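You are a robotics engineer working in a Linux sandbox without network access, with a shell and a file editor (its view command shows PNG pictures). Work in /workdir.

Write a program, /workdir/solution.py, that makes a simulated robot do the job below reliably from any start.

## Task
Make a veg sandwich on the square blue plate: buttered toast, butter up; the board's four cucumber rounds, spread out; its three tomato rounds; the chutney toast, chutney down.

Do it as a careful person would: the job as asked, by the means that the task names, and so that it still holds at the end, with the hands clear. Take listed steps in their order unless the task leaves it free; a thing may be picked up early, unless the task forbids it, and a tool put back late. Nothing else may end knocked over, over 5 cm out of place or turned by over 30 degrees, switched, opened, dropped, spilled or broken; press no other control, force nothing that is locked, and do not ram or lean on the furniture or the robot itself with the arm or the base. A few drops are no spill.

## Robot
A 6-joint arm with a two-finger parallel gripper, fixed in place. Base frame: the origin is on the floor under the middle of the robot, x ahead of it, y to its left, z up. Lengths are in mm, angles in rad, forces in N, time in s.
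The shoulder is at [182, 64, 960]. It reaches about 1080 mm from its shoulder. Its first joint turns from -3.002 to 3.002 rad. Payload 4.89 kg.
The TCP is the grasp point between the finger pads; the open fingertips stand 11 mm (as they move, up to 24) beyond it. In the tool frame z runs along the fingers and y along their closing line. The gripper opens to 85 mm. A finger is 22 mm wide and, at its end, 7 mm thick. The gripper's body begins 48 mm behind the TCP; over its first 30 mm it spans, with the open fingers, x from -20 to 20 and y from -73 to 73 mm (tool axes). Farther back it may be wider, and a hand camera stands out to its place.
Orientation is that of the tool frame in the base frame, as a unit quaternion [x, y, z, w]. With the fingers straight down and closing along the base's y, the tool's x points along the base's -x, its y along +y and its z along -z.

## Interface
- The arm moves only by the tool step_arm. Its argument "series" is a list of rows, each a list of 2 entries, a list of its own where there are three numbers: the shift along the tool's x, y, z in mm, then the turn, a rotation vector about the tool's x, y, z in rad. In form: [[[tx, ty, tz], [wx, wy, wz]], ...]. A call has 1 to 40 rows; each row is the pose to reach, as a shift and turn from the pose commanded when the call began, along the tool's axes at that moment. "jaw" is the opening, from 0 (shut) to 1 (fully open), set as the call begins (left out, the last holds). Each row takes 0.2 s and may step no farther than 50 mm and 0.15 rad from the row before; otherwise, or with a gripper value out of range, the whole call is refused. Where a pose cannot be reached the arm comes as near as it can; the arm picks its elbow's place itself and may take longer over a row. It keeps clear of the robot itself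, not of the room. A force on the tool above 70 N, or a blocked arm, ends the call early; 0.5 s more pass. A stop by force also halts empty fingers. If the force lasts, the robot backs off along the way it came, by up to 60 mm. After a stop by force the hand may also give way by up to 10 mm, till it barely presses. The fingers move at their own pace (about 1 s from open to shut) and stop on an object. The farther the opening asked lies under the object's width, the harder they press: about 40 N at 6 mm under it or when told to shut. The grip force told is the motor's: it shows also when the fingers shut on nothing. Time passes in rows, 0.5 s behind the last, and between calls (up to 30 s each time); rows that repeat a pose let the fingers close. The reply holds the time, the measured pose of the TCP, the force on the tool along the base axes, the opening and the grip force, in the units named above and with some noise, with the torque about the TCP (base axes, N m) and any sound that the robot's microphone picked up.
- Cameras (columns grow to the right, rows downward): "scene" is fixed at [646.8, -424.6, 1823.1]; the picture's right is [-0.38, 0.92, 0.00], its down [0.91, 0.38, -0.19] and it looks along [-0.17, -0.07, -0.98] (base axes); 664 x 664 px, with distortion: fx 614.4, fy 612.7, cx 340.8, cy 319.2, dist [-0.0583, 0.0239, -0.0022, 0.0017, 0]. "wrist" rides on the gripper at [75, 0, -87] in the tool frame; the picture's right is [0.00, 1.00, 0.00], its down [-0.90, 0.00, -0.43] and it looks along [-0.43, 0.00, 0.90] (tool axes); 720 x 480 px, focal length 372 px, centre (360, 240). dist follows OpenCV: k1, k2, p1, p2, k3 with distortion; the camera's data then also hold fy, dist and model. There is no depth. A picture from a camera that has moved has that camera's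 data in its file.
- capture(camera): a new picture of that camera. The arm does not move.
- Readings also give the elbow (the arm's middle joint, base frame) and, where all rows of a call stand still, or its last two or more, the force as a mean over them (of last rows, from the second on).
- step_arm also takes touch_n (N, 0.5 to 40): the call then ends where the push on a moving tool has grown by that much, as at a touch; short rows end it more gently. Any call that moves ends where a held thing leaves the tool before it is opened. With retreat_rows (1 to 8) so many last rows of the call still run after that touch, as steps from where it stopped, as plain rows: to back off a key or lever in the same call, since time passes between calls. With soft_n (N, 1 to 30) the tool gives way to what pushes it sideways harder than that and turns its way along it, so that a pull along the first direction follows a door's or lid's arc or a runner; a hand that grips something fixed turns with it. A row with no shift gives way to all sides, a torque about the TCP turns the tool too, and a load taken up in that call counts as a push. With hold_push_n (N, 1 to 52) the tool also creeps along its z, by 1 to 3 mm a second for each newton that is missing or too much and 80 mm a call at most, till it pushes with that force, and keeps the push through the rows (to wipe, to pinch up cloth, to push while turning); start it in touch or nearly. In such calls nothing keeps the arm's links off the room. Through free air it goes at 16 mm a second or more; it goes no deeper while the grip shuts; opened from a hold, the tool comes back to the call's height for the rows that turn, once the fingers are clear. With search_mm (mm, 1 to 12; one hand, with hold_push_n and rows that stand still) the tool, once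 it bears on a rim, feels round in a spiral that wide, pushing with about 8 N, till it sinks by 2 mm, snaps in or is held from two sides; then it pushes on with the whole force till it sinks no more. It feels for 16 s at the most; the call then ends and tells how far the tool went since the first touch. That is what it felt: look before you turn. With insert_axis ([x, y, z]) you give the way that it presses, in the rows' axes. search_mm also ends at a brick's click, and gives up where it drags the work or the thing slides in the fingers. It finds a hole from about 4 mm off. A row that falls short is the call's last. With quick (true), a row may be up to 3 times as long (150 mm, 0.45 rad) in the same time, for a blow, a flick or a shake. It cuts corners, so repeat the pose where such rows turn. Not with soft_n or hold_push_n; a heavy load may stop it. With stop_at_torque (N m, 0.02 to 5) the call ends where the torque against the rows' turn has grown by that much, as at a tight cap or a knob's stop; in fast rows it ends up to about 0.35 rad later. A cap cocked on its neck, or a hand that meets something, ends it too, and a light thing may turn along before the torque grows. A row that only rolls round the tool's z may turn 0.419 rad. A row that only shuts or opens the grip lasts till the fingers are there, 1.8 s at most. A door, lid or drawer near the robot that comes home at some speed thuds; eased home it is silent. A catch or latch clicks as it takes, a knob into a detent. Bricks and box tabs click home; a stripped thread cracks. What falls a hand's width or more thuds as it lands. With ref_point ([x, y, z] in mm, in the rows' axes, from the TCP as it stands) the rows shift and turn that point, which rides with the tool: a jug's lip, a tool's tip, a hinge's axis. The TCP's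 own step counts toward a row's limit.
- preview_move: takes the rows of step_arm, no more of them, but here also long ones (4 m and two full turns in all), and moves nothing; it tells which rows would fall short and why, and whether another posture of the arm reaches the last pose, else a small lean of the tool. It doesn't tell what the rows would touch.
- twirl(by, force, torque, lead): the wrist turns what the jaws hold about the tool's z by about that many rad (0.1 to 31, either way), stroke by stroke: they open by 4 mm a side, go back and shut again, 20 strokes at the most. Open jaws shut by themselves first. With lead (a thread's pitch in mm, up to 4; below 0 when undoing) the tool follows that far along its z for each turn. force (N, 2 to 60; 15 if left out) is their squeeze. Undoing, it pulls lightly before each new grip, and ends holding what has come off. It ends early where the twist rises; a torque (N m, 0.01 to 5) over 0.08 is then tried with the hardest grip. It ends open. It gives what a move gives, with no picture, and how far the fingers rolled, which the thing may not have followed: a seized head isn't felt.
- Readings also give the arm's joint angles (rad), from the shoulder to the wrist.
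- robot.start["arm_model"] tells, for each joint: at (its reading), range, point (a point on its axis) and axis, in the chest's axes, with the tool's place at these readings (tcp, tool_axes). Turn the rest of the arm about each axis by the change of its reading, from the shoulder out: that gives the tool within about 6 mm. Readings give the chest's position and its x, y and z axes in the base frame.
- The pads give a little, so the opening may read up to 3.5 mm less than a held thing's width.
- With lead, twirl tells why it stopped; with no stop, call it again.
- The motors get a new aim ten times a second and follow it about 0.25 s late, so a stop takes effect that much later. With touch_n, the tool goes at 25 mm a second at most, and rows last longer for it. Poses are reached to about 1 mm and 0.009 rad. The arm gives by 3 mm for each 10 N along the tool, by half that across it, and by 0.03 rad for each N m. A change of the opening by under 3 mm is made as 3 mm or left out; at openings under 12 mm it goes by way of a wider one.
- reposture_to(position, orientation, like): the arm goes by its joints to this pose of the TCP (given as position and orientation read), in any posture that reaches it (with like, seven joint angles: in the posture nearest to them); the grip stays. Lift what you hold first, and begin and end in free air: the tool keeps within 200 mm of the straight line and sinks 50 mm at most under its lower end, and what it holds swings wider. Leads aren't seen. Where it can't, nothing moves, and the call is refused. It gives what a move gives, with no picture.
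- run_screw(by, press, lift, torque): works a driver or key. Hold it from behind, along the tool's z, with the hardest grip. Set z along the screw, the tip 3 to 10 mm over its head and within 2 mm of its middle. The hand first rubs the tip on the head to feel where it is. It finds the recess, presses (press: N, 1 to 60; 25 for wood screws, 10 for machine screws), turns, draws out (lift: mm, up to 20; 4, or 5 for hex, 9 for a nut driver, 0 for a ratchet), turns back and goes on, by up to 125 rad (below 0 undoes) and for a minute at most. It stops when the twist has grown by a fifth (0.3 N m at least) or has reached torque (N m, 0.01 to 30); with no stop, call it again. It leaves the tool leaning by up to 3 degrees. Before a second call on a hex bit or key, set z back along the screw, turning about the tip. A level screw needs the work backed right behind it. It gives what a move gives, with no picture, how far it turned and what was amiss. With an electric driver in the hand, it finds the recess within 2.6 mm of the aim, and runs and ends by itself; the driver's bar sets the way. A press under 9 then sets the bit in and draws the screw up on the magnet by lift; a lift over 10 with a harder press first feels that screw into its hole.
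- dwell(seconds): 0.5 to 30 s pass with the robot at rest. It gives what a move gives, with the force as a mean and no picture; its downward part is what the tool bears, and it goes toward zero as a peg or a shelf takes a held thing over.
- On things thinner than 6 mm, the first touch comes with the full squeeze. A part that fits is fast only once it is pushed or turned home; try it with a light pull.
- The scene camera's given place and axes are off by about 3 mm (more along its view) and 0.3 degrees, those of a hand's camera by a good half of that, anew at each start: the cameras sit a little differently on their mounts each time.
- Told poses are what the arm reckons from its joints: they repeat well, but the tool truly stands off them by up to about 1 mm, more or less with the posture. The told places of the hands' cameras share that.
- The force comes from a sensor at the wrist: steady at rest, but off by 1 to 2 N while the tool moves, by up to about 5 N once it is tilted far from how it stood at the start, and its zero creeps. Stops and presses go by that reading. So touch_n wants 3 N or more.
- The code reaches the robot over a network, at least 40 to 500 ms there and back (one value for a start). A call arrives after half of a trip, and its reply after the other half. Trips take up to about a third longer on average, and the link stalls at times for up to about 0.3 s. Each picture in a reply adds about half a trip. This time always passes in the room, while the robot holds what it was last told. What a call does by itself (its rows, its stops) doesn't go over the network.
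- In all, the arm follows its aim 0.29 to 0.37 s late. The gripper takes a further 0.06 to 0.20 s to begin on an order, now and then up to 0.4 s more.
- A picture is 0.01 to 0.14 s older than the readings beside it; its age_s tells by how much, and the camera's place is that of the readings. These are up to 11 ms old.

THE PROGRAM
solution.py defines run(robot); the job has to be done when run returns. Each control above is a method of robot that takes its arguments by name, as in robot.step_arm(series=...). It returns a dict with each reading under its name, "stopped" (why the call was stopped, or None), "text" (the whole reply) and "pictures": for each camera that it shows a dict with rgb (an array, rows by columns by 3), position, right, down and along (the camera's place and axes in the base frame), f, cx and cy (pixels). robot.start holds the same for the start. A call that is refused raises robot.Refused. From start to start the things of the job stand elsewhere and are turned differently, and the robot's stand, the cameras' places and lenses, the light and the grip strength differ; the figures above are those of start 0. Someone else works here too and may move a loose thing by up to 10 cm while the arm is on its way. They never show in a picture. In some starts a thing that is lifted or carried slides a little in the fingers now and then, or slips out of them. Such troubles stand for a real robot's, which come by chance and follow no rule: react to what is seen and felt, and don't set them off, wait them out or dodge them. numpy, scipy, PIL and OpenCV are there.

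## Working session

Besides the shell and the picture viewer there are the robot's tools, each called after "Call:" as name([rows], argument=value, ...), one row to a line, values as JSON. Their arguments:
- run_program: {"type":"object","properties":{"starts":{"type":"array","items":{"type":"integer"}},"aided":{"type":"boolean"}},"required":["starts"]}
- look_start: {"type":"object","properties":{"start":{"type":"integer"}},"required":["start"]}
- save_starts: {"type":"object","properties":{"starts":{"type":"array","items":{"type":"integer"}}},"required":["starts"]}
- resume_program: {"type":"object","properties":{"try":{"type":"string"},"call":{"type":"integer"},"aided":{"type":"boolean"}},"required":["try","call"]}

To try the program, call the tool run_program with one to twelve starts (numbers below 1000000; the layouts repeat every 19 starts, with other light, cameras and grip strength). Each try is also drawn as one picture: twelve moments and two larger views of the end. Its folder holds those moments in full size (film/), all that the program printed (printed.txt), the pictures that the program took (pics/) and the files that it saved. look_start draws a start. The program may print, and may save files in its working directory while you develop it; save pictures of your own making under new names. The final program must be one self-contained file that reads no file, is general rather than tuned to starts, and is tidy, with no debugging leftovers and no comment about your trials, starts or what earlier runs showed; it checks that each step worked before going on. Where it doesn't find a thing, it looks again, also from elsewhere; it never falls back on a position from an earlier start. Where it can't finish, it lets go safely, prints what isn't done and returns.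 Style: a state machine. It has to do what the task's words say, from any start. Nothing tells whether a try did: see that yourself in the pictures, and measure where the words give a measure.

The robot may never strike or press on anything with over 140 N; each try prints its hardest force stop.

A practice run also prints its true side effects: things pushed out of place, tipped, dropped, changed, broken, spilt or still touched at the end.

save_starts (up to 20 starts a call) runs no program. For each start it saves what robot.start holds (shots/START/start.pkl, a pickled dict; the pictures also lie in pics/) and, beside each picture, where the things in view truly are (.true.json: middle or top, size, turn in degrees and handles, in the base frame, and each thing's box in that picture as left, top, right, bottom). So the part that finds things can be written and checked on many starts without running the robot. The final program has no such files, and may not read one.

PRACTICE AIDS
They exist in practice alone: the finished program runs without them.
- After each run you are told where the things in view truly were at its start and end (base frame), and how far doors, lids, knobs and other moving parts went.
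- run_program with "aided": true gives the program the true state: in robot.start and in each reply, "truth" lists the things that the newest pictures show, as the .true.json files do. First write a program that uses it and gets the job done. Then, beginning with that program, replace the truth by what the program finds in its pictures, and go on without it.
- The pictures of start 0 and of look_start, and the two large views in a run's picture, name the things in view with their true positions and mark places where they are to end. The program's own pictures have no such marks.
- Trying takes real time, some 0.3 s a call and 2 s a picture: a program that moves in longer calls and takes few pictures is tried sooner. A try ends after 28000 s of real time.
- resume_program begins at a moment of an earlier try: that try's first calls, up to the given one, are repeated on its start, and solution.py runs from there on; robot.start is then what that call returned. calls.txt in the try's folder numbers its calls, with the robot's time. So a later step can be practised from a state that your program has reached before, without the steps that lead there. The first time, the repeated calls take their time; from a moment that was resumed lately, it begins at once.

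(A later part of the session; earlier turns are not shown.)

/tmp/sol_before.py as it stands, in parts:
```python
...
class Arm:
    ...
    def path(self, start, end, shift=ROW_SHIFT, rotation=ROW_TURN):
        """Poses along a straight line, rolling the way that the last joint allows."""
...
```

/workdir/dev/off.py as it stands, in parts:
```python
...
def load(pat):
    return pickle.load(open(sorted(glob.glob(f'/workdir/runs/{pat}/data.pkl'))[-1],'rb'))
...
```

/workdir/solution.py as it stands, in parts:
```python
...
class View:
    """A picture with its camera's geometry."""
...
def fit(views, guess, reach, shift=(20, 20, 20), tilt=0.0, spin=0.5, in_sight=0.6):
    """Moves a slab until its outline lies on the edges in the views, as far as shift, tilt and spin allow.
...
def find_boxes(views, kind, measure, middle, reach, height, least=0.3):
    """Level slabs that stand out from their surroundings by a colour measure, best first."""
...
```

```bash
cd /workdir && sed -n 1051,1606p solution.py
```

```text
class State(Enum):
    FIND_PLATE = auto()
    SURVEY = auto()
    CALIBRATE = auto()
    CHOOSE = auto()
    FREE_PLATE = auto()
    TAKE_TOAST = auto()
    LAY_TOAST = auto()
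    CHECK_TOAST = auto()
    TAKE_ROUND = auto()
    LAY_ROUND = auto()
    CHECK_ROUND = auto()
    RECOVER = auto()
    END = auto()


@dataclass
class Hold:
    """What the fingers hold, in tool axes, and the pose in which they took it."""

    slab: Slab
    p: np.ndarray
    R: np.ndarray

    @property
    def points(self):
        return toast_points() if self.slab.kind is TOAST else self.slab.middle + [[0, 0, 12]]


@dataclass
class Approach:
    """How a toast is laid: across which side of the plate, how far askew, and how much steeper than usual."""

    side: float
    skew: float = 0.0
    steeper: float = 0.0


def lies_on(piece, spot):
    """Whether a round is seen to lie flat on a spot."""
    rise = piece.top[2] - piece.kind.thick - spot[2]
    return piece.score > 0.45 and apart(piece.top, spot) < 9 and rise < 4.5 and piece.tilt < 0.22


class Sandwich:
    """One method for each state; it returns the next state or raises Trouble."""

    PATIENCE = 7

    def __init__(self, robot):
        self.robot, self.arm, self.room = robot, Arm(robot), None
        self.calibrated = False
        self.approach = Approach(0.0)
        self.hold = self.unchecked = self.plate_home = None
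        self.troubles, self.mistaken, self.tried_grips = [], [], []

    def run(self):
        state, progress = State.FIND_PLATE, 0
        while state is not State.END:
            try:
                state = getattr(self, state.name.lower())()
            except (Trouble, self.robot.Refused) as trouble:
                self.troubles.append(str(trouble))
                state = State.RECOVER if len(self.troubles) < self.PATIENCE else State.END
            if self.done > progress:
                self.troubles, progress = [], self.done
        self.withdraw()
        if self.done < len(STEPS):
            left = ", ".join(f"{count} x {step}" for step, count in Counter(STEPS[self.done:]).items())
            print(f"Not done: {left}. The last trouble: {self.troubles[-1]}.")

    # ---- what is done and what is next

    @property
    def done(self):
        return len(self.room.stack) - bool(self.unchecked) if self.room else 0

    @property
    def step(self):
        return STEPS[self.done]

    def laid(self, kind):
        return [slab for slab in self.room.stack if slab.kind is kind]

    def wanted(self, kind):
        return len(SPOTS[kind]) - len(self.laid(kind))

    def forward(self, approach=None):
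        """The way in which toasts are laid, square to the plate or to the toast on it."""
        base = self.room.stack[0] if self.room.stack else self.room.plate
        wish = bearing(self.room.plate.R[:, 0]) + (approach or self.approach).side
        return heading(wish + wrap(bearing(base.R[:, 0]) - wish, np.pi / 2))

    def laying(self, name, up, approach=None):
        approach = approach or self.approach
        forward = yawed(approach.skew) @ self.forward(approach)
        return plan_laying(self.floor(name), forward, up, np.add(SLOPES[name], approach.steeper))

    def floor(self, step):
        """The middle of the surface on which a step's thing comes to lie."""
        if step == BUTTERED:
            return self.room.plate.top - UP * PLATE_DEPTH
        layers = [kind for kind in SPOTS if STEPS.index(kind.name) < STEPS.index(step)]
        return self.room.stack[0].top + UP * sum(kind.thick for kind in layers)

    def free_spot(self, kind):
        """The next spot for a round, moved aside where the rounds laid so far crowd it."""
        forward, taken = self.forward(), [slab.top for slab in self.laid(kind)]
        spots = self.floor(kind.name) + np.array(SPOTS[kind]) @ [forward, np.cross(UP, forward)]
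        spot = max(spots, key=lambda spot: min([36.0] + [apart(spot, place) for place in taken]))
        for place in taken * 3:
            spot = spot + unit(level(spot - place)) * np.clip(kind.width + 2.5 - apart(spot, place), 0, 2.5)
        return spot

    # ---- moving and looking

    def travel(self, p, R, gap=None, via=()):
        """Goes to a pose along the lowest way that clears everything, and on through further poses."""
        arm, relief = self.arm, self.room.rough_relief()
        points = np.vstack([hand_points(max(arm.gap, gap or 0)), self.hold.points if self.hold else np.empty((0, 3))])

        def raised(place, axes, height):
            place = place + UP * max(0, height - place[2])
            for _ in range(10):
                if not arm.kin.reaches(place, axes, spare=2):
                    place = place - 8 * unit(level(place - arm.kin.base))
            return place, axes

        for height in min(arm.p[2], p[2]) + np.arange(0, 301, 15):
            ends = raised(arm.p, arm.R, height), raised(p, R, height)
            places, axes = (np.array(part) for part in zip(*arm.path(*ends, shift=15)))
            if relief.clearance(places, axes, points).min() > 15:
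                break
        corners = [end for end, given in zip(ends, (arm.p, p)) if end[0][2] > given[2] + 1]
        self.go([*corners, (p, R), *via], gap=gap, shift=25 if self.hold else 40)

    def go(self, poses, **how):
        stopped = self.arm.through(poses, **how)
        if stopped or np.linalg.norm(self.arm.p - poses[-1][0]) > 4:
            raise Trouble(f"the arm did not get where it should ({self.arm.stopped or 'out of reach'})")

    def look(self, target, distance, baseline, again=0, **how):
        """Two pictures of a target from either side; after each trouble, and each time again, from elsewhere."""
        again += len(self.troubles)
        facing = unit(UP + 0.4 * heading(2.4 * again) * (again > 0))
        places, R = plan_look(self.arm, self.room, target, distance, baseline, facing, **how)
        views = []
        for place in places:
            self.travel(place, R, gap=FULL_GAP)
            views.append(self.arm.picture())
        return views

    def measure_plate(self, views):
        """The plate with its height and its tilt, as a pair of pictures shows them."""
        last = self.room.plate
        guesses = [last] + find_boxes(views, PLATE, plate_blue, last.top, 260, last.top[2])[:1]
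        fits = [fit(views, fit(views, guess, 20.0, (30, 30, 30)), 6.0, tilt=0.1) for guess in guesses]
        plate = max(fits, key=lambda found: found.score)
        if plate.score < 0.5:
            raise Trouble("the plate is not where it was seen")
        return levelled(plate) if plate.tilt < 0.035 or self.room.stack else plate

    def track_plate(self, views, in_sight=0.6):
        """Follows the plate, which may have been moved since it was last seen."""
        plate = self.room.plate
        found = fit(views, plate, 4.0, (5, 5, 0), spin=0.03, in_sight=in_sight)
        if found.score < 0.6:
            guesses = find_boxes(views, PLATE, plate_blue, plate.top, 260, plate.top[2])
            fits = [fit(views, guess, 8.0, (10, 10, 0), in_sight=in_sight) for guess in guesses[:2]]
            found = max(fits + [found], key=lambda other: other.score)
        if found.score < 0.5:
            raise Trouble("the plate is not where it was seen")
        self.room.move_plate(found)

    def let_go(self):
        """Puts back what the fingers still hold, opens them and backs off."""
        arm, hold = self.arm, self.hold
        if hold and arm.holds():
            try:
                if hold.slab.kind is TOAST:
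                    self.go([(arm.p + 70 * UP, axes_from(-UP, np.cross(-UP, arm.R[:, 0])))], shift=20)
                self.travel(hold.p + UP * (62 if hold.slab.kind is TOAST else 25), hold.R)
                arm.move(hold.p - hold.R[:, 2], hold.R, shift=4, touch=3)
            except Trouble:
                arm.move(arm.p - 150 * UP, shift=5, touch=3)
        self.hold = None
        arm.set_gap(min(FULL_GAP, arm.gap + 8))
        arm.through([(place, arm.R) for place in approach_places(arm.p, arm.R)])

    def withdraw(self):
        if self.room:
            arm = self.arm
            if self.hold or arm.p[2] < self.room.table + 60:
                self.let_go()
            inward = unit(level(arm.kin.base - self.room.plate.top))
            arm.move(arm.p + UP * max(0, self.room.table + 200 - arm.p[2]) + 30 * inward)

    # ---- states: learning the room

    def find_plate(self):
        arm = self.arm
        for swing in (0.0, 0.6, -1.2):
            if swing:
                p, R = arm.swung(swing)
                arm.move(p + 30 * UP, R)
            for camera in ("scene", "wrist"):
                plate = sight_plate(arm.picture(camera))
                if plate:
                    self.room = Room(plate)
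                    return State.SURVEY
        raise Trouble("the blue plate is not to be seen")

    def survey(self):
        views = self.look(self.room.plate.top, 340, 180)
        plate = self.measure_plate(views)
        if self.calibrated:
            self.room.move_plate(plate)
        else:
            self.room = Room(plate)
        room, scene = self.room, self.arm.picture("scene")
        seen = sight_plate(scene)
        if seen:
            scene.place += room.plate.top - seen.top
        boards = find_boxes([scene, *views], BOARD, pale_wood, room.plate.top, 560, room.table + BOARD.thick)
        if not boards:
            raise Trouble("the board is not to be seen")
        views += self.look(boards[0].top, 410, 220, across=boards[0].R[:, 0])
        room.board = fit(views, boards[0], 10.0, (20, 20, 0))
        if len(room.toasts) + len(self.laid(TOAST)) < 2:
            views += self.find_rack([scene, *views])
        self.list_rounds([scene, *views])
        room.map_clutter(views)
        return State.CHOOSE if self.calibrated else State.CALIBRATE

    def find_rack(self, views):
        """Looks for the toasts where pictures hint at a top crust, then round the plate; tells the new pictures."""
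        room, tried = self.room, []
        hints = find_boxes(views, CRUST, crust_orange, room.plate.top, 330, room.table + CRUST_HEIGHT, 0.25)
        around = room.plate.top + 190 * heading(bearing(room.plate.top - room.board.top) + np.array([0, 1.3, -1.3]))
        for place in [hint.top for hint in hints[:1]] + list(around):
            if all(apart(place, other) > 90 for other in tried):
                tried.append(place)
                views = self.look(level(place) + UP * (room.table + CRUST_HEIGHT), 280, 150)
                if self.list_toasts(views, place):
                    return views
        raise Trouble("a toast is not to be seen in the rack")

    def list_toasts(self, views, middle):
        """Notes the toasts that stand in the rack; tells whether they are all there."""
        room, wanted = self.room, 2 - len(self.laid(TOAST))
        guesses = find_boxes(views, CRUST, crust_orange, middle, 180, room.table + CRUST_HEIGHT, 0.25)
        crusts = [fit(views, guess, 4.0, (5, 5, 2)) for guess in guesses[:wanted + 1]]
        room.toasts = [crust for crust in crusts if crust.score > 0.36][:wanted]
        if room.toasts:
            room.place_rack()
        return len(room.toasts) == wanted

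    def list_rounds(self, views):
        """Notes the rounds still to be laid: any that fell on the sandwich, and those on and by the board."""
        room = self.room
        room.loose = []
        for kind in SPOTS:
            fallen = self.fallen(kind) if self.step == kind.name and not self.unchecked else []
            known = [slab for slab in room.stack + fallen if slab.kind is kind]
            found = []
            for piece in find_rounds(views, kind, (room.plate.top + room.board.top) / 2, 460, room.table + 14):
                away = min(room.board.outside(piece.top), room.plate.outside(piece.top))
                piece.score *= float(np.interp(away, [50, 230], [1, 0]))
                if room.rack and room.rack.outside(piece.top) < 25:
                    piece.score *= 0.2
                if piece.score > 0.1 and not room.on_toast(piece) and all(apart(piece.top, k.top) > 14 for k in known):
                    found.append(piece)
            for piece, mistake in itertools.product(found, self.mistaken):
                piece.score *= 0.3 if apart(piece.top, mistake.top) < 14 else 1
            room.loose += (fallen + sorted(found, key=lambda piece: -piece.score))[:self.wanted(kind)]

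    def fallen(self, kind):
        """The rounds out of place on the sandwich; a laid one is struck off where one of them fills its place."""
        room, floor = self.room, self.floor(kind.name)
        fallen = find_fallen(self.look(floor, 230, 130), kind, floor, room.stack)
        for piece, laid in itertools.product(fallen, self.laid(kind)):
            if apart(piece.top, laid.top) < kind.width - 5 and piece.top[2] < laid.top[2] + 3.5 and piece.tilt < 0.1:
                room.stack = [slab for slab in room.stack if slab is not laid]
        return fallen

    def calibrate(self):
        """Learns how the hand camera sits: sees the plate, touches it, and sees it with the hand turned round."""
        arm, room = self.arm, self.room
        room.plate = self.measure_plate(self.look(room.plate.top, 250, 150))
        plates, hands = [room.plate], [arm.R]
        height = room.plate.top[2] + self.feel_plate()
        plates.append(self.measure_plate(self.look(room.plate.top, 250, 150, unlike=hands[0])))
        hands.append(arm.R)
        if apart(plates[0].top, plates[1].top) > 14:
            raise Trouble("the plate has been moved")
        rows = np.vstack([np.column_stack([-R, np.eye(3)[:, :2]]) for R in hands])
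        solution = np.linalg.lstsq(rows, np.concatenate([plate.top - UP * height for plate in plates]), rcond=0.2)[0]
        arm.camera_error, room.plate.top = solution[:3], np.r_[solution[3:], height]
        rise, room.table = room.plate.lowest - room.table, room.plate.lowest
        for slab in room.things()[1:]:
            slab.top = slab.top + UP * rise
        self.calibrated = True
        return State.CHOOSE

    def feel_plate(self):
        """Touches the plate's floor until two touches agree; tells how much higher it is than it looked."""
        arm, plate = self.arm, self.room.plate
        p = plate.top + UP * (tip_reach(RIM_GAP) - PLATE_DEPTH)
        R = orientations(-plate.normal[None], 24)
        R = R[np.argmin(np.where(arm.kin.reaches(p, R), rolling(arm, p, R), np.inf))]
        self.travel(p + 60 * UP, R, gap=RIM_GAP, via=[(p + 9 * UP, R)])
        rises = []
        while len(rises) < 2 or abs(rises[-1] - rises[-2]) > 0.8:
            if len(rises) > 4 or not arm.move(p - 9 * UP, R, shift=2, touch=3):
                raise Trouble("the plate is not at the height where it was seen")
            rises.append(arm.p[2] - p[2])
            self.go([(p + (rises[-1] + 4) * UP, R)])
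        self.go([(p + 50 * UP, R)])
        return np.mean(rises[-2:])

    def choose(self):
        if self.unchecked:
            return self.unchecked
        if self.done == len(STEPS):
            return State.END
        if self.room.plate.tilt > 0.02 and not self.room.stack:
            return State.FREE_PLATE
        return State.TAKE_TOAST if self.step in SLOPES else State.TAKE_ROUND

    def free_plate(self):
        """Draws a plate that rests on a round off it, by no more than leaves it in its place."""
        arm, room = self.arm, self.room
        if self.plate_home is None:
            self.plate_home = room.plate.top
        (p, R), lifted, drawn, down = plan_drag(arm, room, 44 - apart(room.plate.top, self.plate_home))
        self.travel(p + 50 * UP, R, gap=RIM_GAP, via=[(p + 8 * UP, R)])
        if arm.move(p - 2 * UP, R, shift=2, touch=3) and arm.p[2] > p[2] + 1.5:
            raise Trouble("the fingers met something on their way to the plate's rim")
        self.go([(arm.p + 0.5 * UP, R)])
        arm.set_gap(PLATE_RIM - 3)
        if arm.grip < 5 or arm.gap > PLATE_RIM + 3:
            raise Trouble("the fingers did not find the plate's rim")
        self.go([lifted, drawn], shift=4, touch=15)
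        arm.move(*down, shift=2, touch=6)
        arm.set_gap(RIM_GAP)
        self.go([(arm.p + 50 * UP, arm.R)])
        room.move_plate(levelled(replace(room.plate, top=room.plate.top + down[0] - p)))
        return State.SURVEY

    def recover(self):
        if not self.room:
            return State.FIND_PLATE
        self.let_go()
        return State.SURVEY

    # ---- states: the toasts

    def take_toast(self):
        arm, room, name = self.arm, self.room, self.step
        crust, spread = self.find_toast(name)
        p = crust.top + UP * (tip_reach(TOAST_GAP) - GRIP_DEPTH)
        R, up = self.choose_laying(name, p, spread)
        self.travel(p + 45 * UP, R, gap=32.0)
        seen = fit([arm.picture()], crust, 4.0, (4, 4, 0), spin=0.05)
        if seen.score < 0.25:
            raise Trouble(f"the {name} is not where it was seen")
        self.go([(p, R)], shift=5, touch=4)
        if not arm.pinch(TOAST.thick + 0.6, TOAST.thick - 2.4, TOAST.squeeze):
            raise Trouble(f"the fingers did not find the {name}")
        room.toasts = [other for other in room.toasts if other is not crust]
        self.hold = Hold(toast_in_hand(up), p, R)
        self.go([(p + 62 * UP, R)], shift=12)
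        return State.LAY_TOAST

    def find_toast(self, name):
        """The top crust of a toast in the rack, and the way that its spread faces."""
        room = self.room
        middle = np.mean([crust.top for crust in room.toasts], axis=0)
        views = self.look(middle - 30 * UP, 230, 230, across=room.toasts[0].R[:, 1])
        if not self.list_toasts(views, middle) or apart(np.mean([crust.top for crust in room.toasts], 0), middle) > 25:
            raise Trouble("the toasts are not where they were seen")
        for crust in room.toasts:
            green, mottle = upright_signs(views, crust)
            if (np.ptp(green) > 0.1 and green.max() > 0) == (name == CHUTNEY):
                face = np.argmax(green) if name == CHUTNEY else np.argmin(mottle)
                return crust, crust.R[:, 1] * (1 - 2 * face)
        room.toasts = []
        raise Trouble(f"the {name} is not in the rack")

    def choose_laying(self, name, p, spread):
        """Settles from where a toast is laid; tells the hand's axes at the rack, and whether its y then points up."""
        arm, room = self.arm, self.room
        outward = unit(level(room.plate.top - arm.kin.base))
        reliefs, options = room.laying_reliefs(), []
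        for way, *how in itertools.product((-1, 1), np.arange(4) * np.pi / 2, (0, -0.14, 0.14, -0.28, 0.28), (0, 0.1)):
            R, up, approach = axes_from(-UP, spread * way), way if name == BUTTERED else -way, Approach(*how)
            poses = self.laying(name, up, approach)
            clearance = laying_clearance(arm, reliefs, poses)
            if arm.kin.reaches(p, R) and clearance > LEAST_CLEARANCE:
                merit = (min(clearance, 3) + 2 * self.forward(approach) @ outward - 0.1 * rolling(arm, p, R)
                         + 3 * (name == CHUTNEY and approach.side == self.approach.side)
                         - 60 * abs(approach.skew) - 60 * approach.steeper)
                options.append((merit, approach, R, up, poses))
        for _, approach, R, up, poses in sorted(options, key=lambda option: -option[0]):
            if arm.allows(poses):
                self.approach = approach
                return R, up
        raise Trouble(f"there is no room to lay the {name}")

    def lay_toast(self):
        arm, name = self.arm, self.step
        up = np.sign(self.hold.slab.normal[1])
        *tilting, _, _, _ = self.laying(name, up)
        self.travel(*tilting[0], via=tilting[1:])
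        for _ in range(3):
            self.track_plate([arm.picture()], in_sight=0.3)
            poses = self.laying(name, up)
            *_, over, (p, R), lowered, out = poses
            if apart(over[0], arm.p) < 8:
                break
            if laying_clearance(arm, self.room.laying_reliefs(), poses) < LEAST_CLEARANCE:
                raise Trouble(f"the plate has been moved, and the {name} has to be laid from another side")
            self.go([over], shift=20)
        if not arm.holds():
            raise Trouble(f"the {name} slipped out of the fingers")
        self.go([(p + 10 * UP, R)], shift=20)
        arm.move(p + (1.5 if name == BUTTERED else -3) * UP, R, shift=2.5, touch=3)
        arm.set_gap(TOAST_RELEASE)
        self.record_laid(Slab(TOAST, self.floor(name) + UP * TOAST.thick, yawed(bearing(R[:, 2]))), State.CHECK_TOAST)
        arm.move(*lowered, shift=5, rotation=0.04, touch=4)
        arm.move(*out, shift=4)
        self.go([(out[0] - 30 * unit(level(R[:, 2])) + 70 * UP, out[1])])
        return State.CHECK_TOAST

    def record_laid(self, slab, check):
        self.room.stack.append(slab)
        self.hold, self.unchecked = None, check

    def check_toast(self):
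        room, name = self.room, self.step
        views = self.look(room.stack[-1].top, 260, 150)
        self.track_plate(views)
        expected = room.stack[-1]
        toast = fit(views, expected, 12.0, (15, 15, 3), tilt=0.05)
        green, mottle = lying_signs(views, toast)
        if toast.score < 0.5 or toast.tilt > 0.15 or apart(toast.top, expected.top) > 22:
            raise Trouble(f"the {name} did not come to lie where it should")
        if mottle > 0.011 if name == BUTTERED else green > 0.06:
            raise Trouble(f"the {name} lies the wrong way up")
        room.stack[-1] = levelled(replace(toast, top=level(toast.top) + UP * expected.top[2]))
        self.unchecked = None
        return State.CHOOSE

    # ---- states: the rounds

    def take_round(self):
        arm, room = self.arm, self.room
        choices = [piece for piece in room.loose if piece.kind.name == self.step]
        if not choices:
            raise Trouble(f"a {self.step} is not to be seen")
        piece = self.measure_round(max(choices, key=lambda piece: piece.score + room.on_toast(piece)))
        kind = piece.kind
        will_do = len(self.troubles) > 3 and room.on_toast(piece, 10) and (kind is TOMATO or piece.tilt < 0.1)
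        if will_do or lies_on(piece, self.free_spot(kind)):
            room.stack.append(room.loose.pop())
            return State.CHOOSE
        for _ in range(3):
            p, R, gap = plan_grip(arm, room, piece, self.tried_grips)
            near, above = approach_places(p, R)
            self.travel(above, R, gap=gap, via=[(near, R)])
            seen = fit([arm.picture()], piece, 6.0, (6, 6, 0), in_sight=0.4)
            if seen.score < 0.25:
                raise Trouble(f"a {kind.name} is not where it was seen")
            if apart(seen.top, piece.top) < 2.5:
                break
            piece.top = seen.top
            self.go([(above, R)])
        self.tried_grips.append(R[:, 1])
        if arm.move(p, R, shift=2.5, touch=3.5):
            if np.linalg.norm(arm.p - p) > 3:
                raise Trouble(f"the fingers met something on their way to a {kind.name}")
            arm.move(arm.p - 1.2 * R[:, 2], R)
        if not arm.pinch(kind.width + 1.6, kind.width - 4.5, kind.squeeze):
            raise Trouble(f"the fingers did not find a {kind.name}")
        self.hold = Hold(Slab(kind, (piece.top - arm.p) @ arm.R * [1, 0, 1], arm.R.T @ piece.R), arm.p, arm.R)
        room.loose = [other for other in room.loose if other is not piece]
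        self.go([(above, R)], shift=10)
        return State.LAY_ROUND

    def measure_round(self, guess):
        """Looks closely at a round, from other sides too if need be, and at what lies next to it."""
        room, views, piece = self.room, [], replace(guess, score=0.0)
        for again in range(3):
            pair = self.look(guess.top, 185, 130, again)
            views += pair
            near = [other for other in find_rounds(views, guess.kind, guess.top, 60, guess.top[2]) if other.score > 0.25
                    and all(apart(other.top, slab.top) > 14 for slab in self.laid(guess.kind))]
            found = fit_round(pair, min(near or [guess], key=lambda other: apart(other.top, guess.top)))
            piece = max(piece, found, key=lambda slab: slab.score)
            if piece.score > 0.5 or (piece.score < 0.3 and not near):
                break
        if piece.score < 0.35:
            self.mistaken.append(guess)
            raise Trouble(f"a {guess.kind.name} is not where it was seen")
        others = [other for other in room.loose if other is not guess and apart(other.top, piece.top) > 14]
        for index, other in enumerate(others):
            if apart(other.top, piece.top) < 75:
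                others[index] = max(fit_round(pair, other), replace(other, score=0.45), key=lambda slab: slab.score)
        room.board = fit(views, room.board, 4.0, (3, 3, 0), spin=0.01)
        room.loose = others + [room.rested(piece)]
        return room.loose[-1]

    def lay_round(self):
        arm, room, hold = self.arm, self.room, self.hold
        kind = hold.slab.kind
        p, R = plan_release(arm, room, hold.slab, self.free_spot(kind))
        for _ in range(3):
            self.travel(p + 40 * UP, R)
            view = arm.picture()
            seen = fit_held(view, hold.slab, arm.p, arm.R, arm.gap)
            if seen.score < 0.6 and not arm.holds():
                raise Trouble(f"a {kind.name} slipped out of the fingers")
            if seen.score > 0.35:
                hold.slab = replace(seen, top=seen.top * [1, 0, 1])
            view.hide(arm.p + (seen.top + outline(kind)[0] * 1.1 @ seen.R[:, :2].T) @ arm.R.T)
            self.track_plate([view], in_sight=0.25)
            spot = self.free_spot(kind)
            p, R = plan_release(arm, room, hold.slab, spot)
            if apart(p, arm.p) < 10:
                break
        self.go([(p + 25 * UP, R), (p + 8 * UP, R)], shift=15)
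        arm.move(p, R, shift=2.5, touch=3)
        arm.set_gap(arm.gap + 6)
        self.record_laid(Slab(kind, spot + UP * kind.thick), State.CHECK_ROUND)
        self.go([(arm.p + 30 * UP, R)], shift=15)
        return State.CHECK_ROUND

    def check_round(self):
        room = self.room
        views = self.look(self.floor(self.step), 230, 130)
        self.track_plate(views)
        expected = room.stack.pop()
        self.unchecked, self.tried_grips = None, []
        found = fit_round(views, expected)
        if found.score < 0.6:
            flat = fit(views, expected, 5.0, (5, 5, 1.5))
            found = max(found, replace(flat, score=0.75 * flat.score), key=lambda slab: slab.score)
        if not lies_on(found, expected.top - UP * expected.kind.thick):
            raise Trouble(f"a {expected.kind.name} did not come to lie where it should")
        room.stack.append(room.rested(found))
        return State.CHOOSE


def run(robot):
    Sandwich(robot).run()
```

```bash
cd /workdir && cat > dev/layers.py <<'EOF'
"""Top-down crops of the plate out of a try's own wrist pictures, one per layer (dev only)."""
import sys, json, glob, os, cv2, numpy as np
def crop(path, c, z, half=85, px=210):
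    m=json.load(open(path[:-4]+'.json')); im=cv2.imread(path)
    g=np.linspace(-half,half,px); X,Y=np.meshgrid(c[0]+g,c[1]-g)
    P=np.stack([X,Y,np.full_like(X,z)],-1)-m['position']
    d=P@np.array(m['along']); u=m['cx']+m['f']*(P@np.array(m['right']))/d; v=m['cy']+m['f']*(P@np.array(m['down']))/d
    inside=((u>0)&(u<720)&(v>0)&(v<400)&(d>0))[30:-30,30:-30].mean()
    return cv2.remap(im,u.astype('f4'),v.astype('f4'),cv2.INTER_LINEAR), inside, d.mean(), m
def aimed(path,c):
    m=json.load(open(path[:-4]+'.json')); P=np.array([c[0],c[1],780.])-m['position']; d=P@np.array(m['along'])
    return d>0 and abs(P@np.array(m['right']))/d<0.25 and abs(P@np.array(m['down']))/d<0.35 and d<330
rows=[]
run=sys.argv[1]
for arg in sys.argv[3:]:
    s,x,y=arg.split(','); c=(float(x),float(y))
    pics=[p for p in sorted(glob.glob(f'runs/{run}_start{s}/pics/*_wrist.png')) if aimed(p,c)]
    groups=[]
    for p in pics:
        n=int(os.path.basename(p)[:3])
        if groups and n-groups[-1][-1][0]<=3: groups[-1].append((n,p))
        else: groups.append([(n,p)])
    pairs=[g[-1] for g in groups if len(g)>=2]
    tiles=[]
    for n,p in pairs[-9:]:
        t,_,_,_=crop(p,c,784,px=170); cv2.putText(t,f'{s}:{n}',(2,12),0,0.42,(0,255,255),1); tiles.append(t)
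    while len(tiles)<9: tiles.insert(0,np.zeros((170,170,3),'u1'))
    rows.append(np.hstack(tiles))
cv2.imwrite(sys.argv[2],np.vstack(rows))
EOF
python dev/layers.py 032 /tmp/layers_a.png 200,482,-512 201,307,-459 202,363,-558 203,430,547 204,449,-554 205,340,-455
python dev/layers.py 032 /tmp/layers_b.png 206,279,-575 207,418,-474 208,350,-558 209,444,-602 210,499,-641 211,337,-529
```

```text
(no output)
```

View /tmp/layers_a.png

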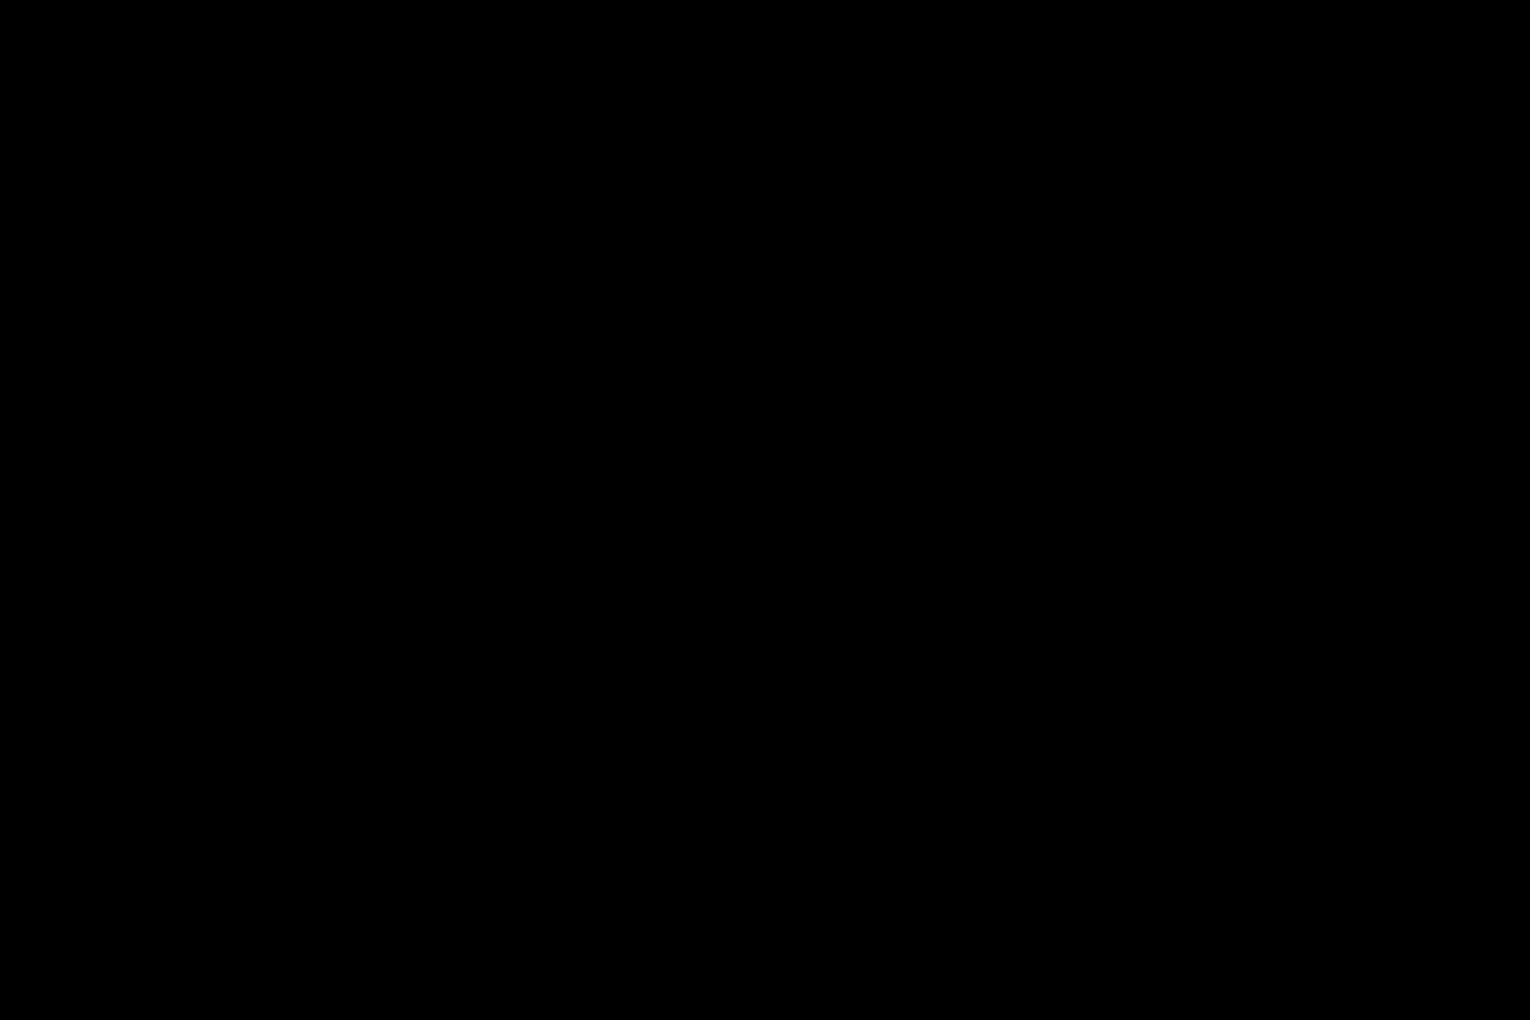

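View /tmp/layers_b.png

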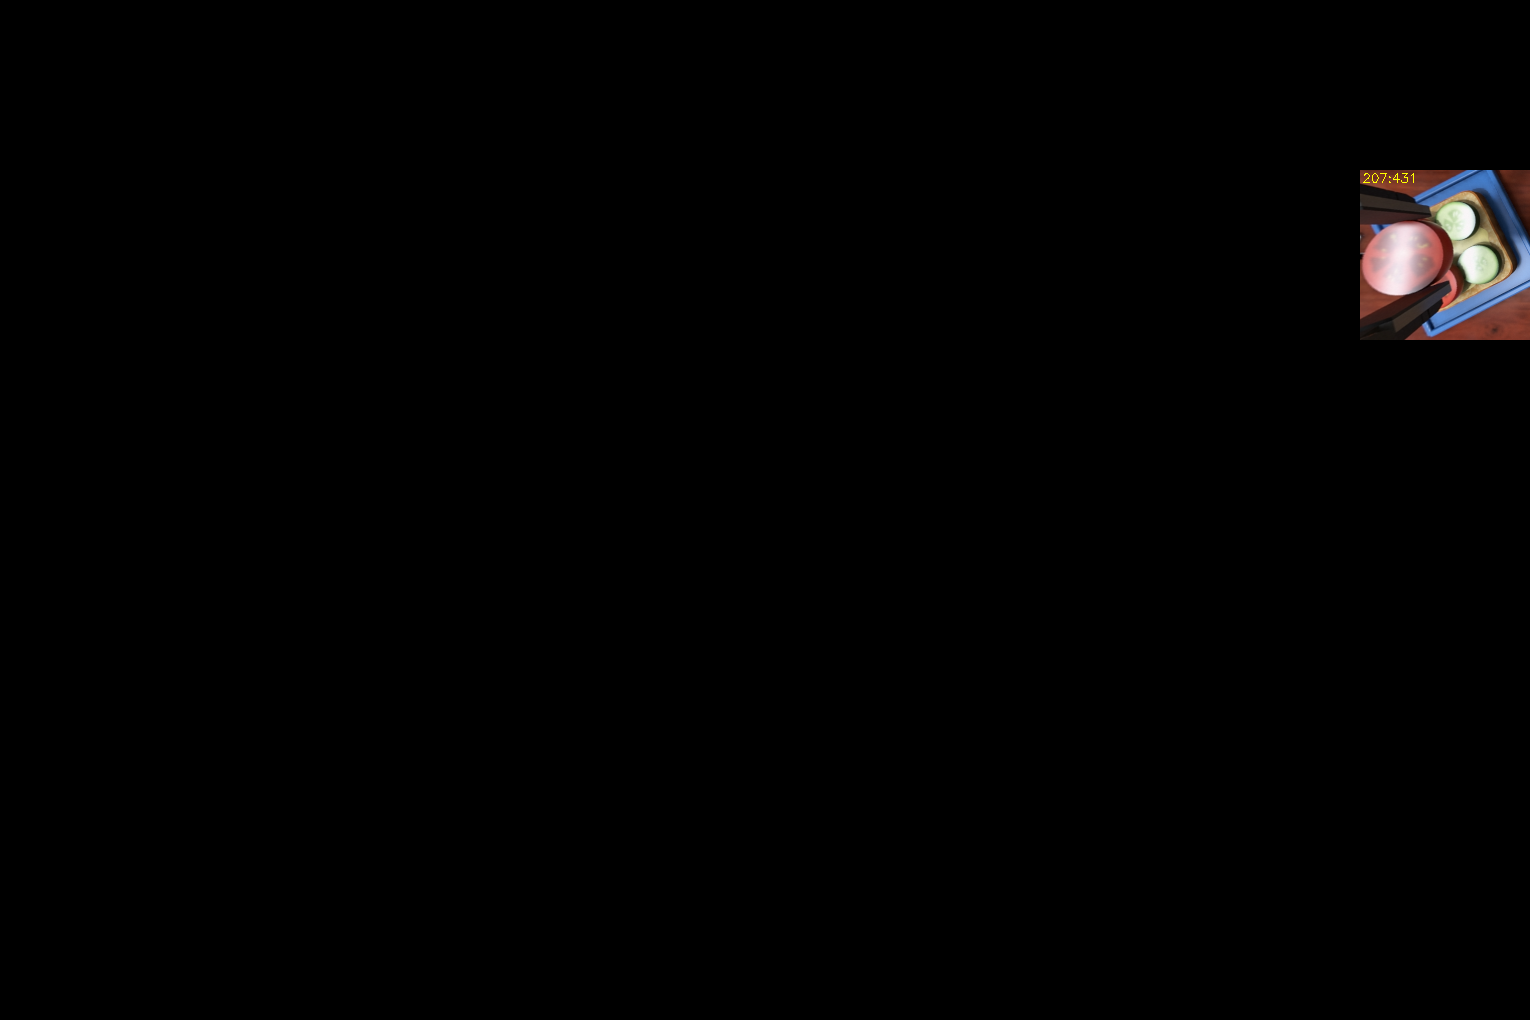

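```bash
cd /workdir && cat > dev/layers.py <<'EOF'
"""Top-down crops of the plate out of a try's own wrist pictures, one per layer (dev only)."""
import sys, json, glob, os, cv2, numpy as np
def meta(p): return {k:np.array(v) for k,v in json.load(open(p[:-4]+'.json')).items()}
def crop(path, c, z, half=80, px=170):
    m=meta(path); im=cv2.imread(path)
    g=np.linspace(-half,half,px); X,Y=np.meshgrid(c[0]+g,c[1]-g)
    P=np.stack([X,Y,np.full_like(X,z)],-1)-m['position']
    d=P@m['along']; u=m['cx']+m['f']*(P@m['right'])/d; v=m['cy']+m['f']*(P@m['down'])/d
    return cv2.remap(im,u.astype('f4'),v.astype('f4'),cv2.INTER_LINEAR)
rows=[]; run=sys.argv[1]
for arg in sys.argv[3:]:
    s,x,y=arg.split(','); c=np.array([float(x),float(y),780.])
    pics=sorted(glob.glob(f'runs/{run}_start{s}/pics/*_wrist.png')); pairs=[]; others=0
    for a,b in zip(pics,pics[1:]):
        A,B=meta(a),meta(b); base=np.linalg.norm(A['position']-B['position'])
        if A['along']@B['along']>0.9995 and A['right']@B['right']>0.9995 and 120<base<260:
            mid=(A['position']+B['position'])/2
            if np.linalg.norm((mid-c)[:2])<22 and mid[2]<1065: pairs.append((int(os.path.basename(b)[:3]),a,b))
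            else: others+=1
    print(s,'pairs at plate',len(pairs),'other pairs',others,'scene',len(glob.glob(f'runs/{run}_start{s}/pics/*_scene.png')))
    tiles=[]
    for n,a,b in pairs[-9:]:
        t=crop(b,c,784); cv2.putText(t,f'{s}:{n}',(2,12),0,0.42,(0,255,255),1); tiles.append(t)
    while len(tiles)<9: tiles.insert(0,np.zeros((170,170,3),'u1'))
    rows.append(np.hstack(tiles))
cv2.imwrite(sys.argv[2],np.vstack(rows))
EOF
python dev/layers.py 032 /tmp/layers_a.png 200,482,-512 201,307,-459 202,363,-558 203,430,547 204,449,-554 205,340,-455
python dev/layers.py 032 /tmp/layers_b.png 206,279,-575 207,418,-474 208,350,-558 209,444,-602 210,499,-641 211,337,-529
```

```text
200 pairs at plate 12 other pairs 14 scene 3
201 pairs at plate 10 other pairs 15 scene 3
202 pairs at plate 10 other pairs 15 scene 3
203 pairs at plate 12 other pairs 14 scene 3
204 pairs at plate 10 other pairs 17 scene 4
205 pairs at plate 10 other pairs 14 scene 3
206 pairs at plate 7 other pairs 28 scene 5
207 pairs at plate 11 other pairs 15 scene 3
208 pairs at plate 10 other pairs 16 scene 3
209 pairs at plate 10 other pairs 15 scene 3
210 pairs at plate 10 other pairs 15 scene 3
211 pairs at plate 10 other pairs 14 scene 3
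```

View /tmp/layers_a.png

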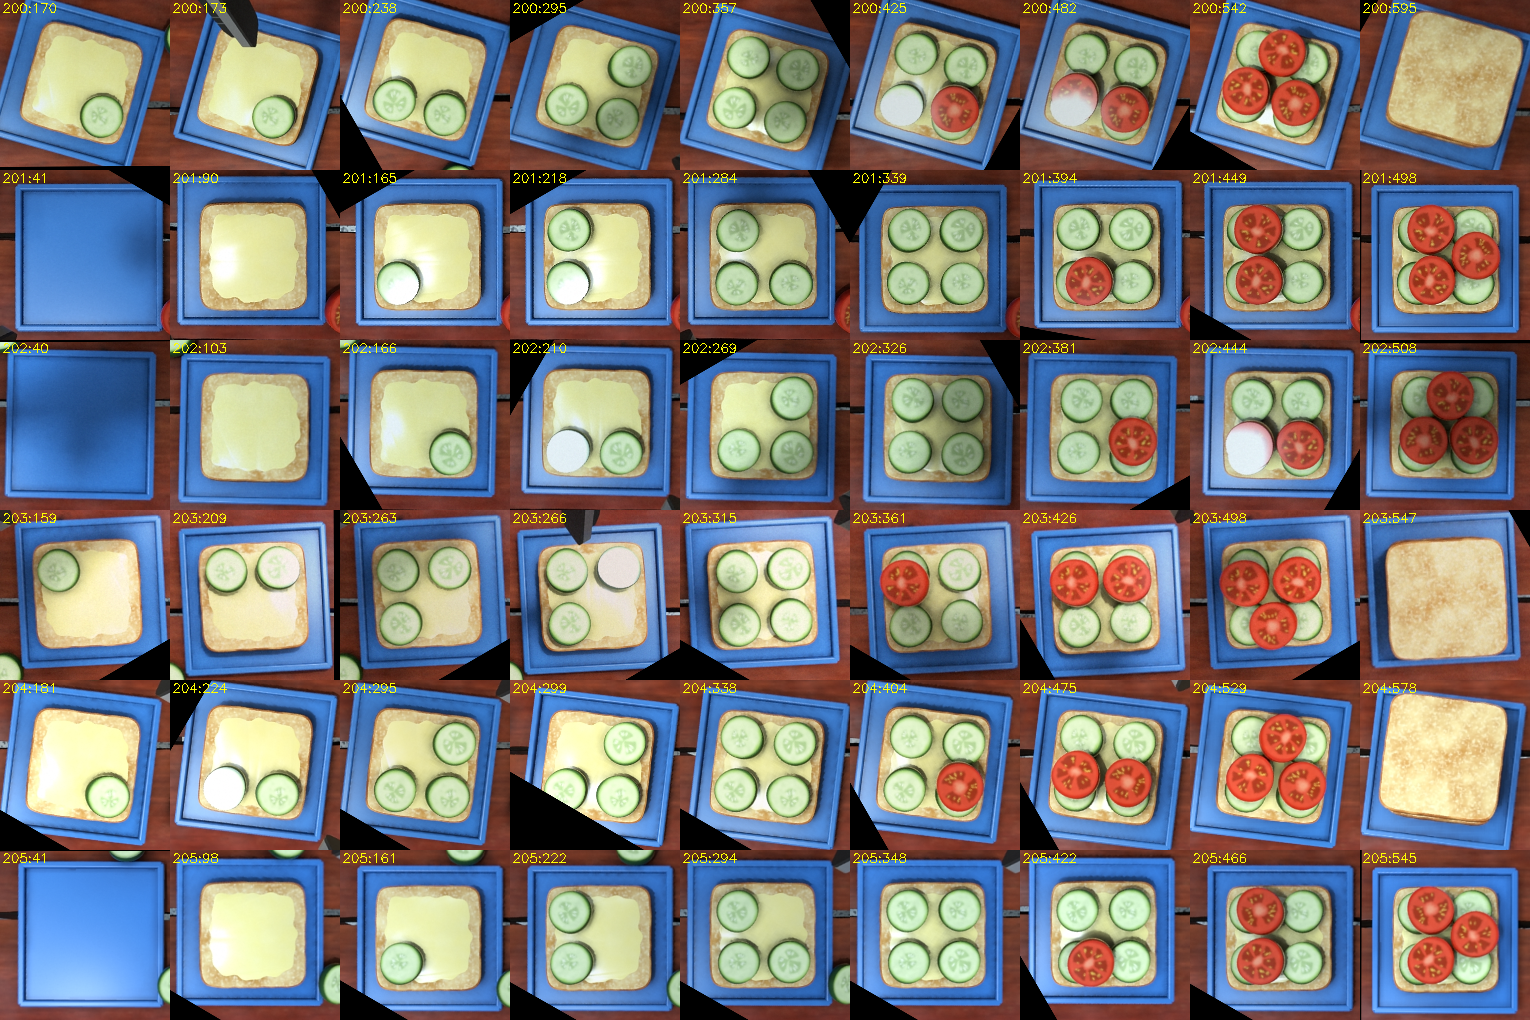

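View /tmp/layers_b.png

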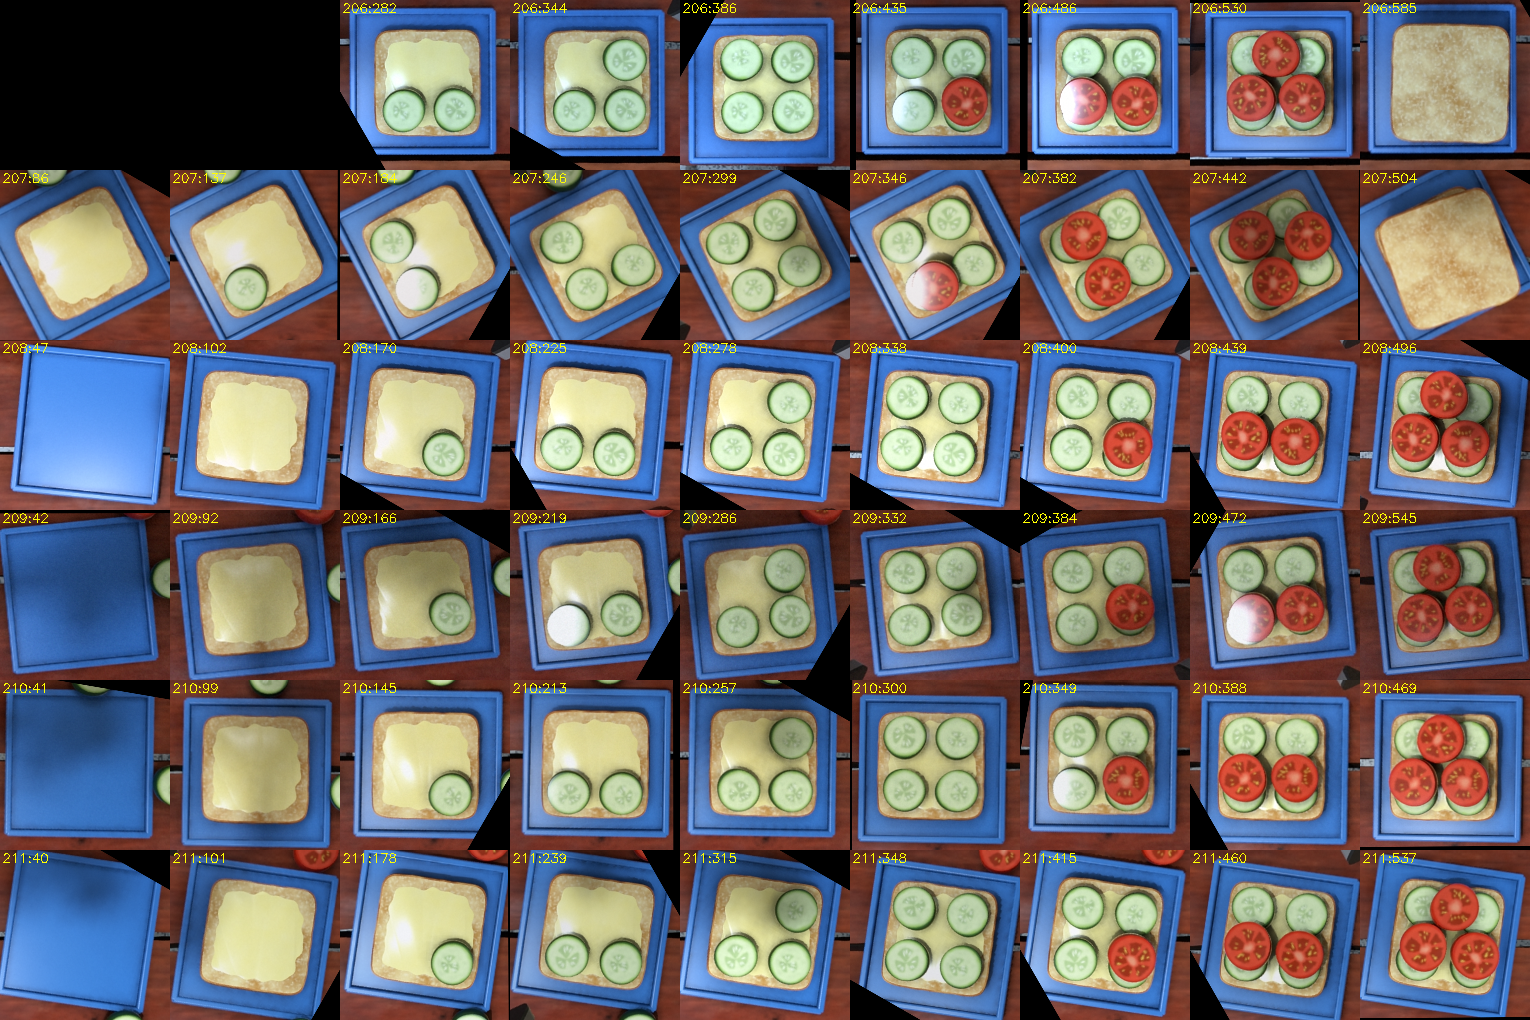

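```bash
cd /workdir && cat > /tmp/trace.py <<'EOF'
import sys, glob, os, json, cv2, numpy as np
sys.path.insert(0,'/workdir')
import solution as S
def load(p):
    m=json.load(open(p[:-4]+'.json')); m['rgb']=cv2.imread(p)[...,::-1].copy(); return m
s=sys.argv[1]
for p in sorted(glob.glob(f'runs/032_start{s}/pics/*.png'))[:int(sys.argv[2])]:
    m=load(p); v=S.View(m)
    mid=np.array([300.,-560,769])
    try:
        g=S.find_boxes([v],S.PLATE,S.plate_blue,mid,150,769.)
        f=S.fit([v],g[0],8.0,(10,10,0),in_sight=0.3) if g else None
    except Exception as e: f=None
    print(os.path.basename(p), 'cam',np.round(m['position']), None if f is None else (np.round(f.top[:2]),round(f.score,2)))
EOF
python /tmp/trace.py 206 48
python - <<'EOF'
import glob,cv2,numpy as np
t=[]
for s in range(200,212):
    p=sorted(glob.glob(f'/workdir/runs/032_start{s}/pics/*_wrist.png'))[-1]
    im=cv2.resize(cv2.imread(p),(360,240),interpolation=cv2.INTER_AREA); cv2.putText(im,str(s),(4,16),0,0.6,(0,255,255),2); t.append(im)
cv2.imwrite('/tmp/ends.png',np.vstack([np.hstack(t[i:i+4]) for i in (0,4,8)]))
EOF
```

```text
000_scene.png cam [ 378. -695. 1765.] (array([ 324., -559.]), 1.0)
000_wrist.png cam [ 371. -136. 1168.] None
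003_scene.png cam [ 378. -695. 1765.] (array([ 324., -559.]), 1.0)
006_wrist.png cam [ 368. -482. 1106.] (array([ 325., -554.]), 0.51)
009_wrist.png cam [ 278. -637. 1106.] (array([ 326., -554.]), 0.5)
010_scene.png cam [ 378. -695. 1765.] None
013_wrist.png cam [ 480. -550. 1178.] (array([ 328., -552.]), 0.82)
016_wrist.png cam [ 700. -550. 1178.] (array([ 330., -553.]), 0.94)
020_wrist.png cam [ 355. -710. 1144.] (array([ 327., -555.]), 0.69)
022_wrist.png cam [ 227. -633. 1145.] (array([ 327., -554.]), 0.95)
025_wrist.png cam [ 201. -598. 1145.] (array([ 326., -554.]), 0.96)
028_wrist.png cam [  72. -523. 1145.] (array([ 325., -554.]), 0.64)
031_wrist.png cam [ 244. -541. 1012.] (array([ 327., -554.]), 0.52)
034_wrist.png cam [ 390. -566. 1018.] (array([ 327., -554.]), 0.52)
045_wrist.png cam [ 401. -554. 1015.] (array([ 278., -575.]), 0.5)
047_wrist.png cam [ 253. -554. 1015.] (array([ 278., -575.]), 0.5)
053_wrist.png cam [ 185. -552. 1087.] (array([ 278., -576.]), 0.5)
055_wrist.png cam [ 301. -415. 1087.] (array([ 278., -574.]), 0.75)
057_scene.png cam [ 378. -695. 1765.] (array([ 277., -580.]), 1.0)
060_wrist.png cam [ 484. -414. 1157.] (array([ 279., -574.]), 1.0)
063_wrist.png cam [ 703. -415. 1156.] (array([ 279., -574.]), 1.0)
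066_wrist.png cam [ 122. -388. 1130.] (array([ 276., -575.]), 0.87)
069_wrist.png cam [  25. -503. 1130.] (array([ 275., -576.]), 0.7)
072_wrist.png cam [ 168. -581. 1001.] (array([ 278., -575.]), 0.5)
075_wrist.png cam [ 264. -464. 1003.] (array([ 279., -575.]), 0.7)
087_wrist.png cam [ 215. -577. 1018.] (array([ 280., -575.]), 0.54)
089_wrist.png cam [ 317. -468.  999.] (array([ 282., -574.]), 0.56)
093_wrist.png cam [ 199. -424. 1065.] None
096_wrist.png cam [ 159. -652. 1062.] None
101_wrist.png cam [  71. -494. 1005.] (array([ 276., -576.]), 0.43)
140_wrist.png cam [ 353. -453.  923.] (array([ 279., -575.]), 0.44)
151_wrist.png cam [ 264. -462. 1024.] (array([ 279., -575.]), 0.75)
154_wrist.png cam [ 166. -576. 1024.] (array([ 277., -577.]), 0.51)
162_wrist.png cam [ 252. -436. 1090.] (array([ 279., -575.]), 0.75)
164_wrist.png cam [ 136. -572. 1090.] (array([ 277., -577.]), 0.71)
165_scene.png cam [ 378. -695. 1765.] (array([ 277., -580.]), 1.0)
168_wrist.png cam [ 484. -411. 1157.] (array([ 279., -574.]), 1.0)
170_wrist.png cam [ 704. -416. 1160.] (array([ 279., -574.]), 1.0)
174_wrist.png cam [ 267. -474.  994.] (array([ 277., -575.]), 0.51)
176_wrist.png cam [ 184. -576.  995.] (array([ 278., -574.]), 0.5)
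179_wrist.png cam [ 655. -515.  948.] None
181_wrist.png cam [ 738. -418.  948.] None
185_wrist.png cam [ 708. -448.  891.] None
216_wrist.png cam [ 266. -501.  887.] (array([ 276., -573.]), 0.78)
224_wrist.png cam [ 268. -476.  996.] (array([ 277., -575.]), 0.5)
226_wrist.png cam [ 184. -577.  994.] (array([ 278., -575.]), 0.5)
230_wrist.png cam [ 689. -405.  950.] None
232_wrist.png cam [ 800. -467.  953.] None
```

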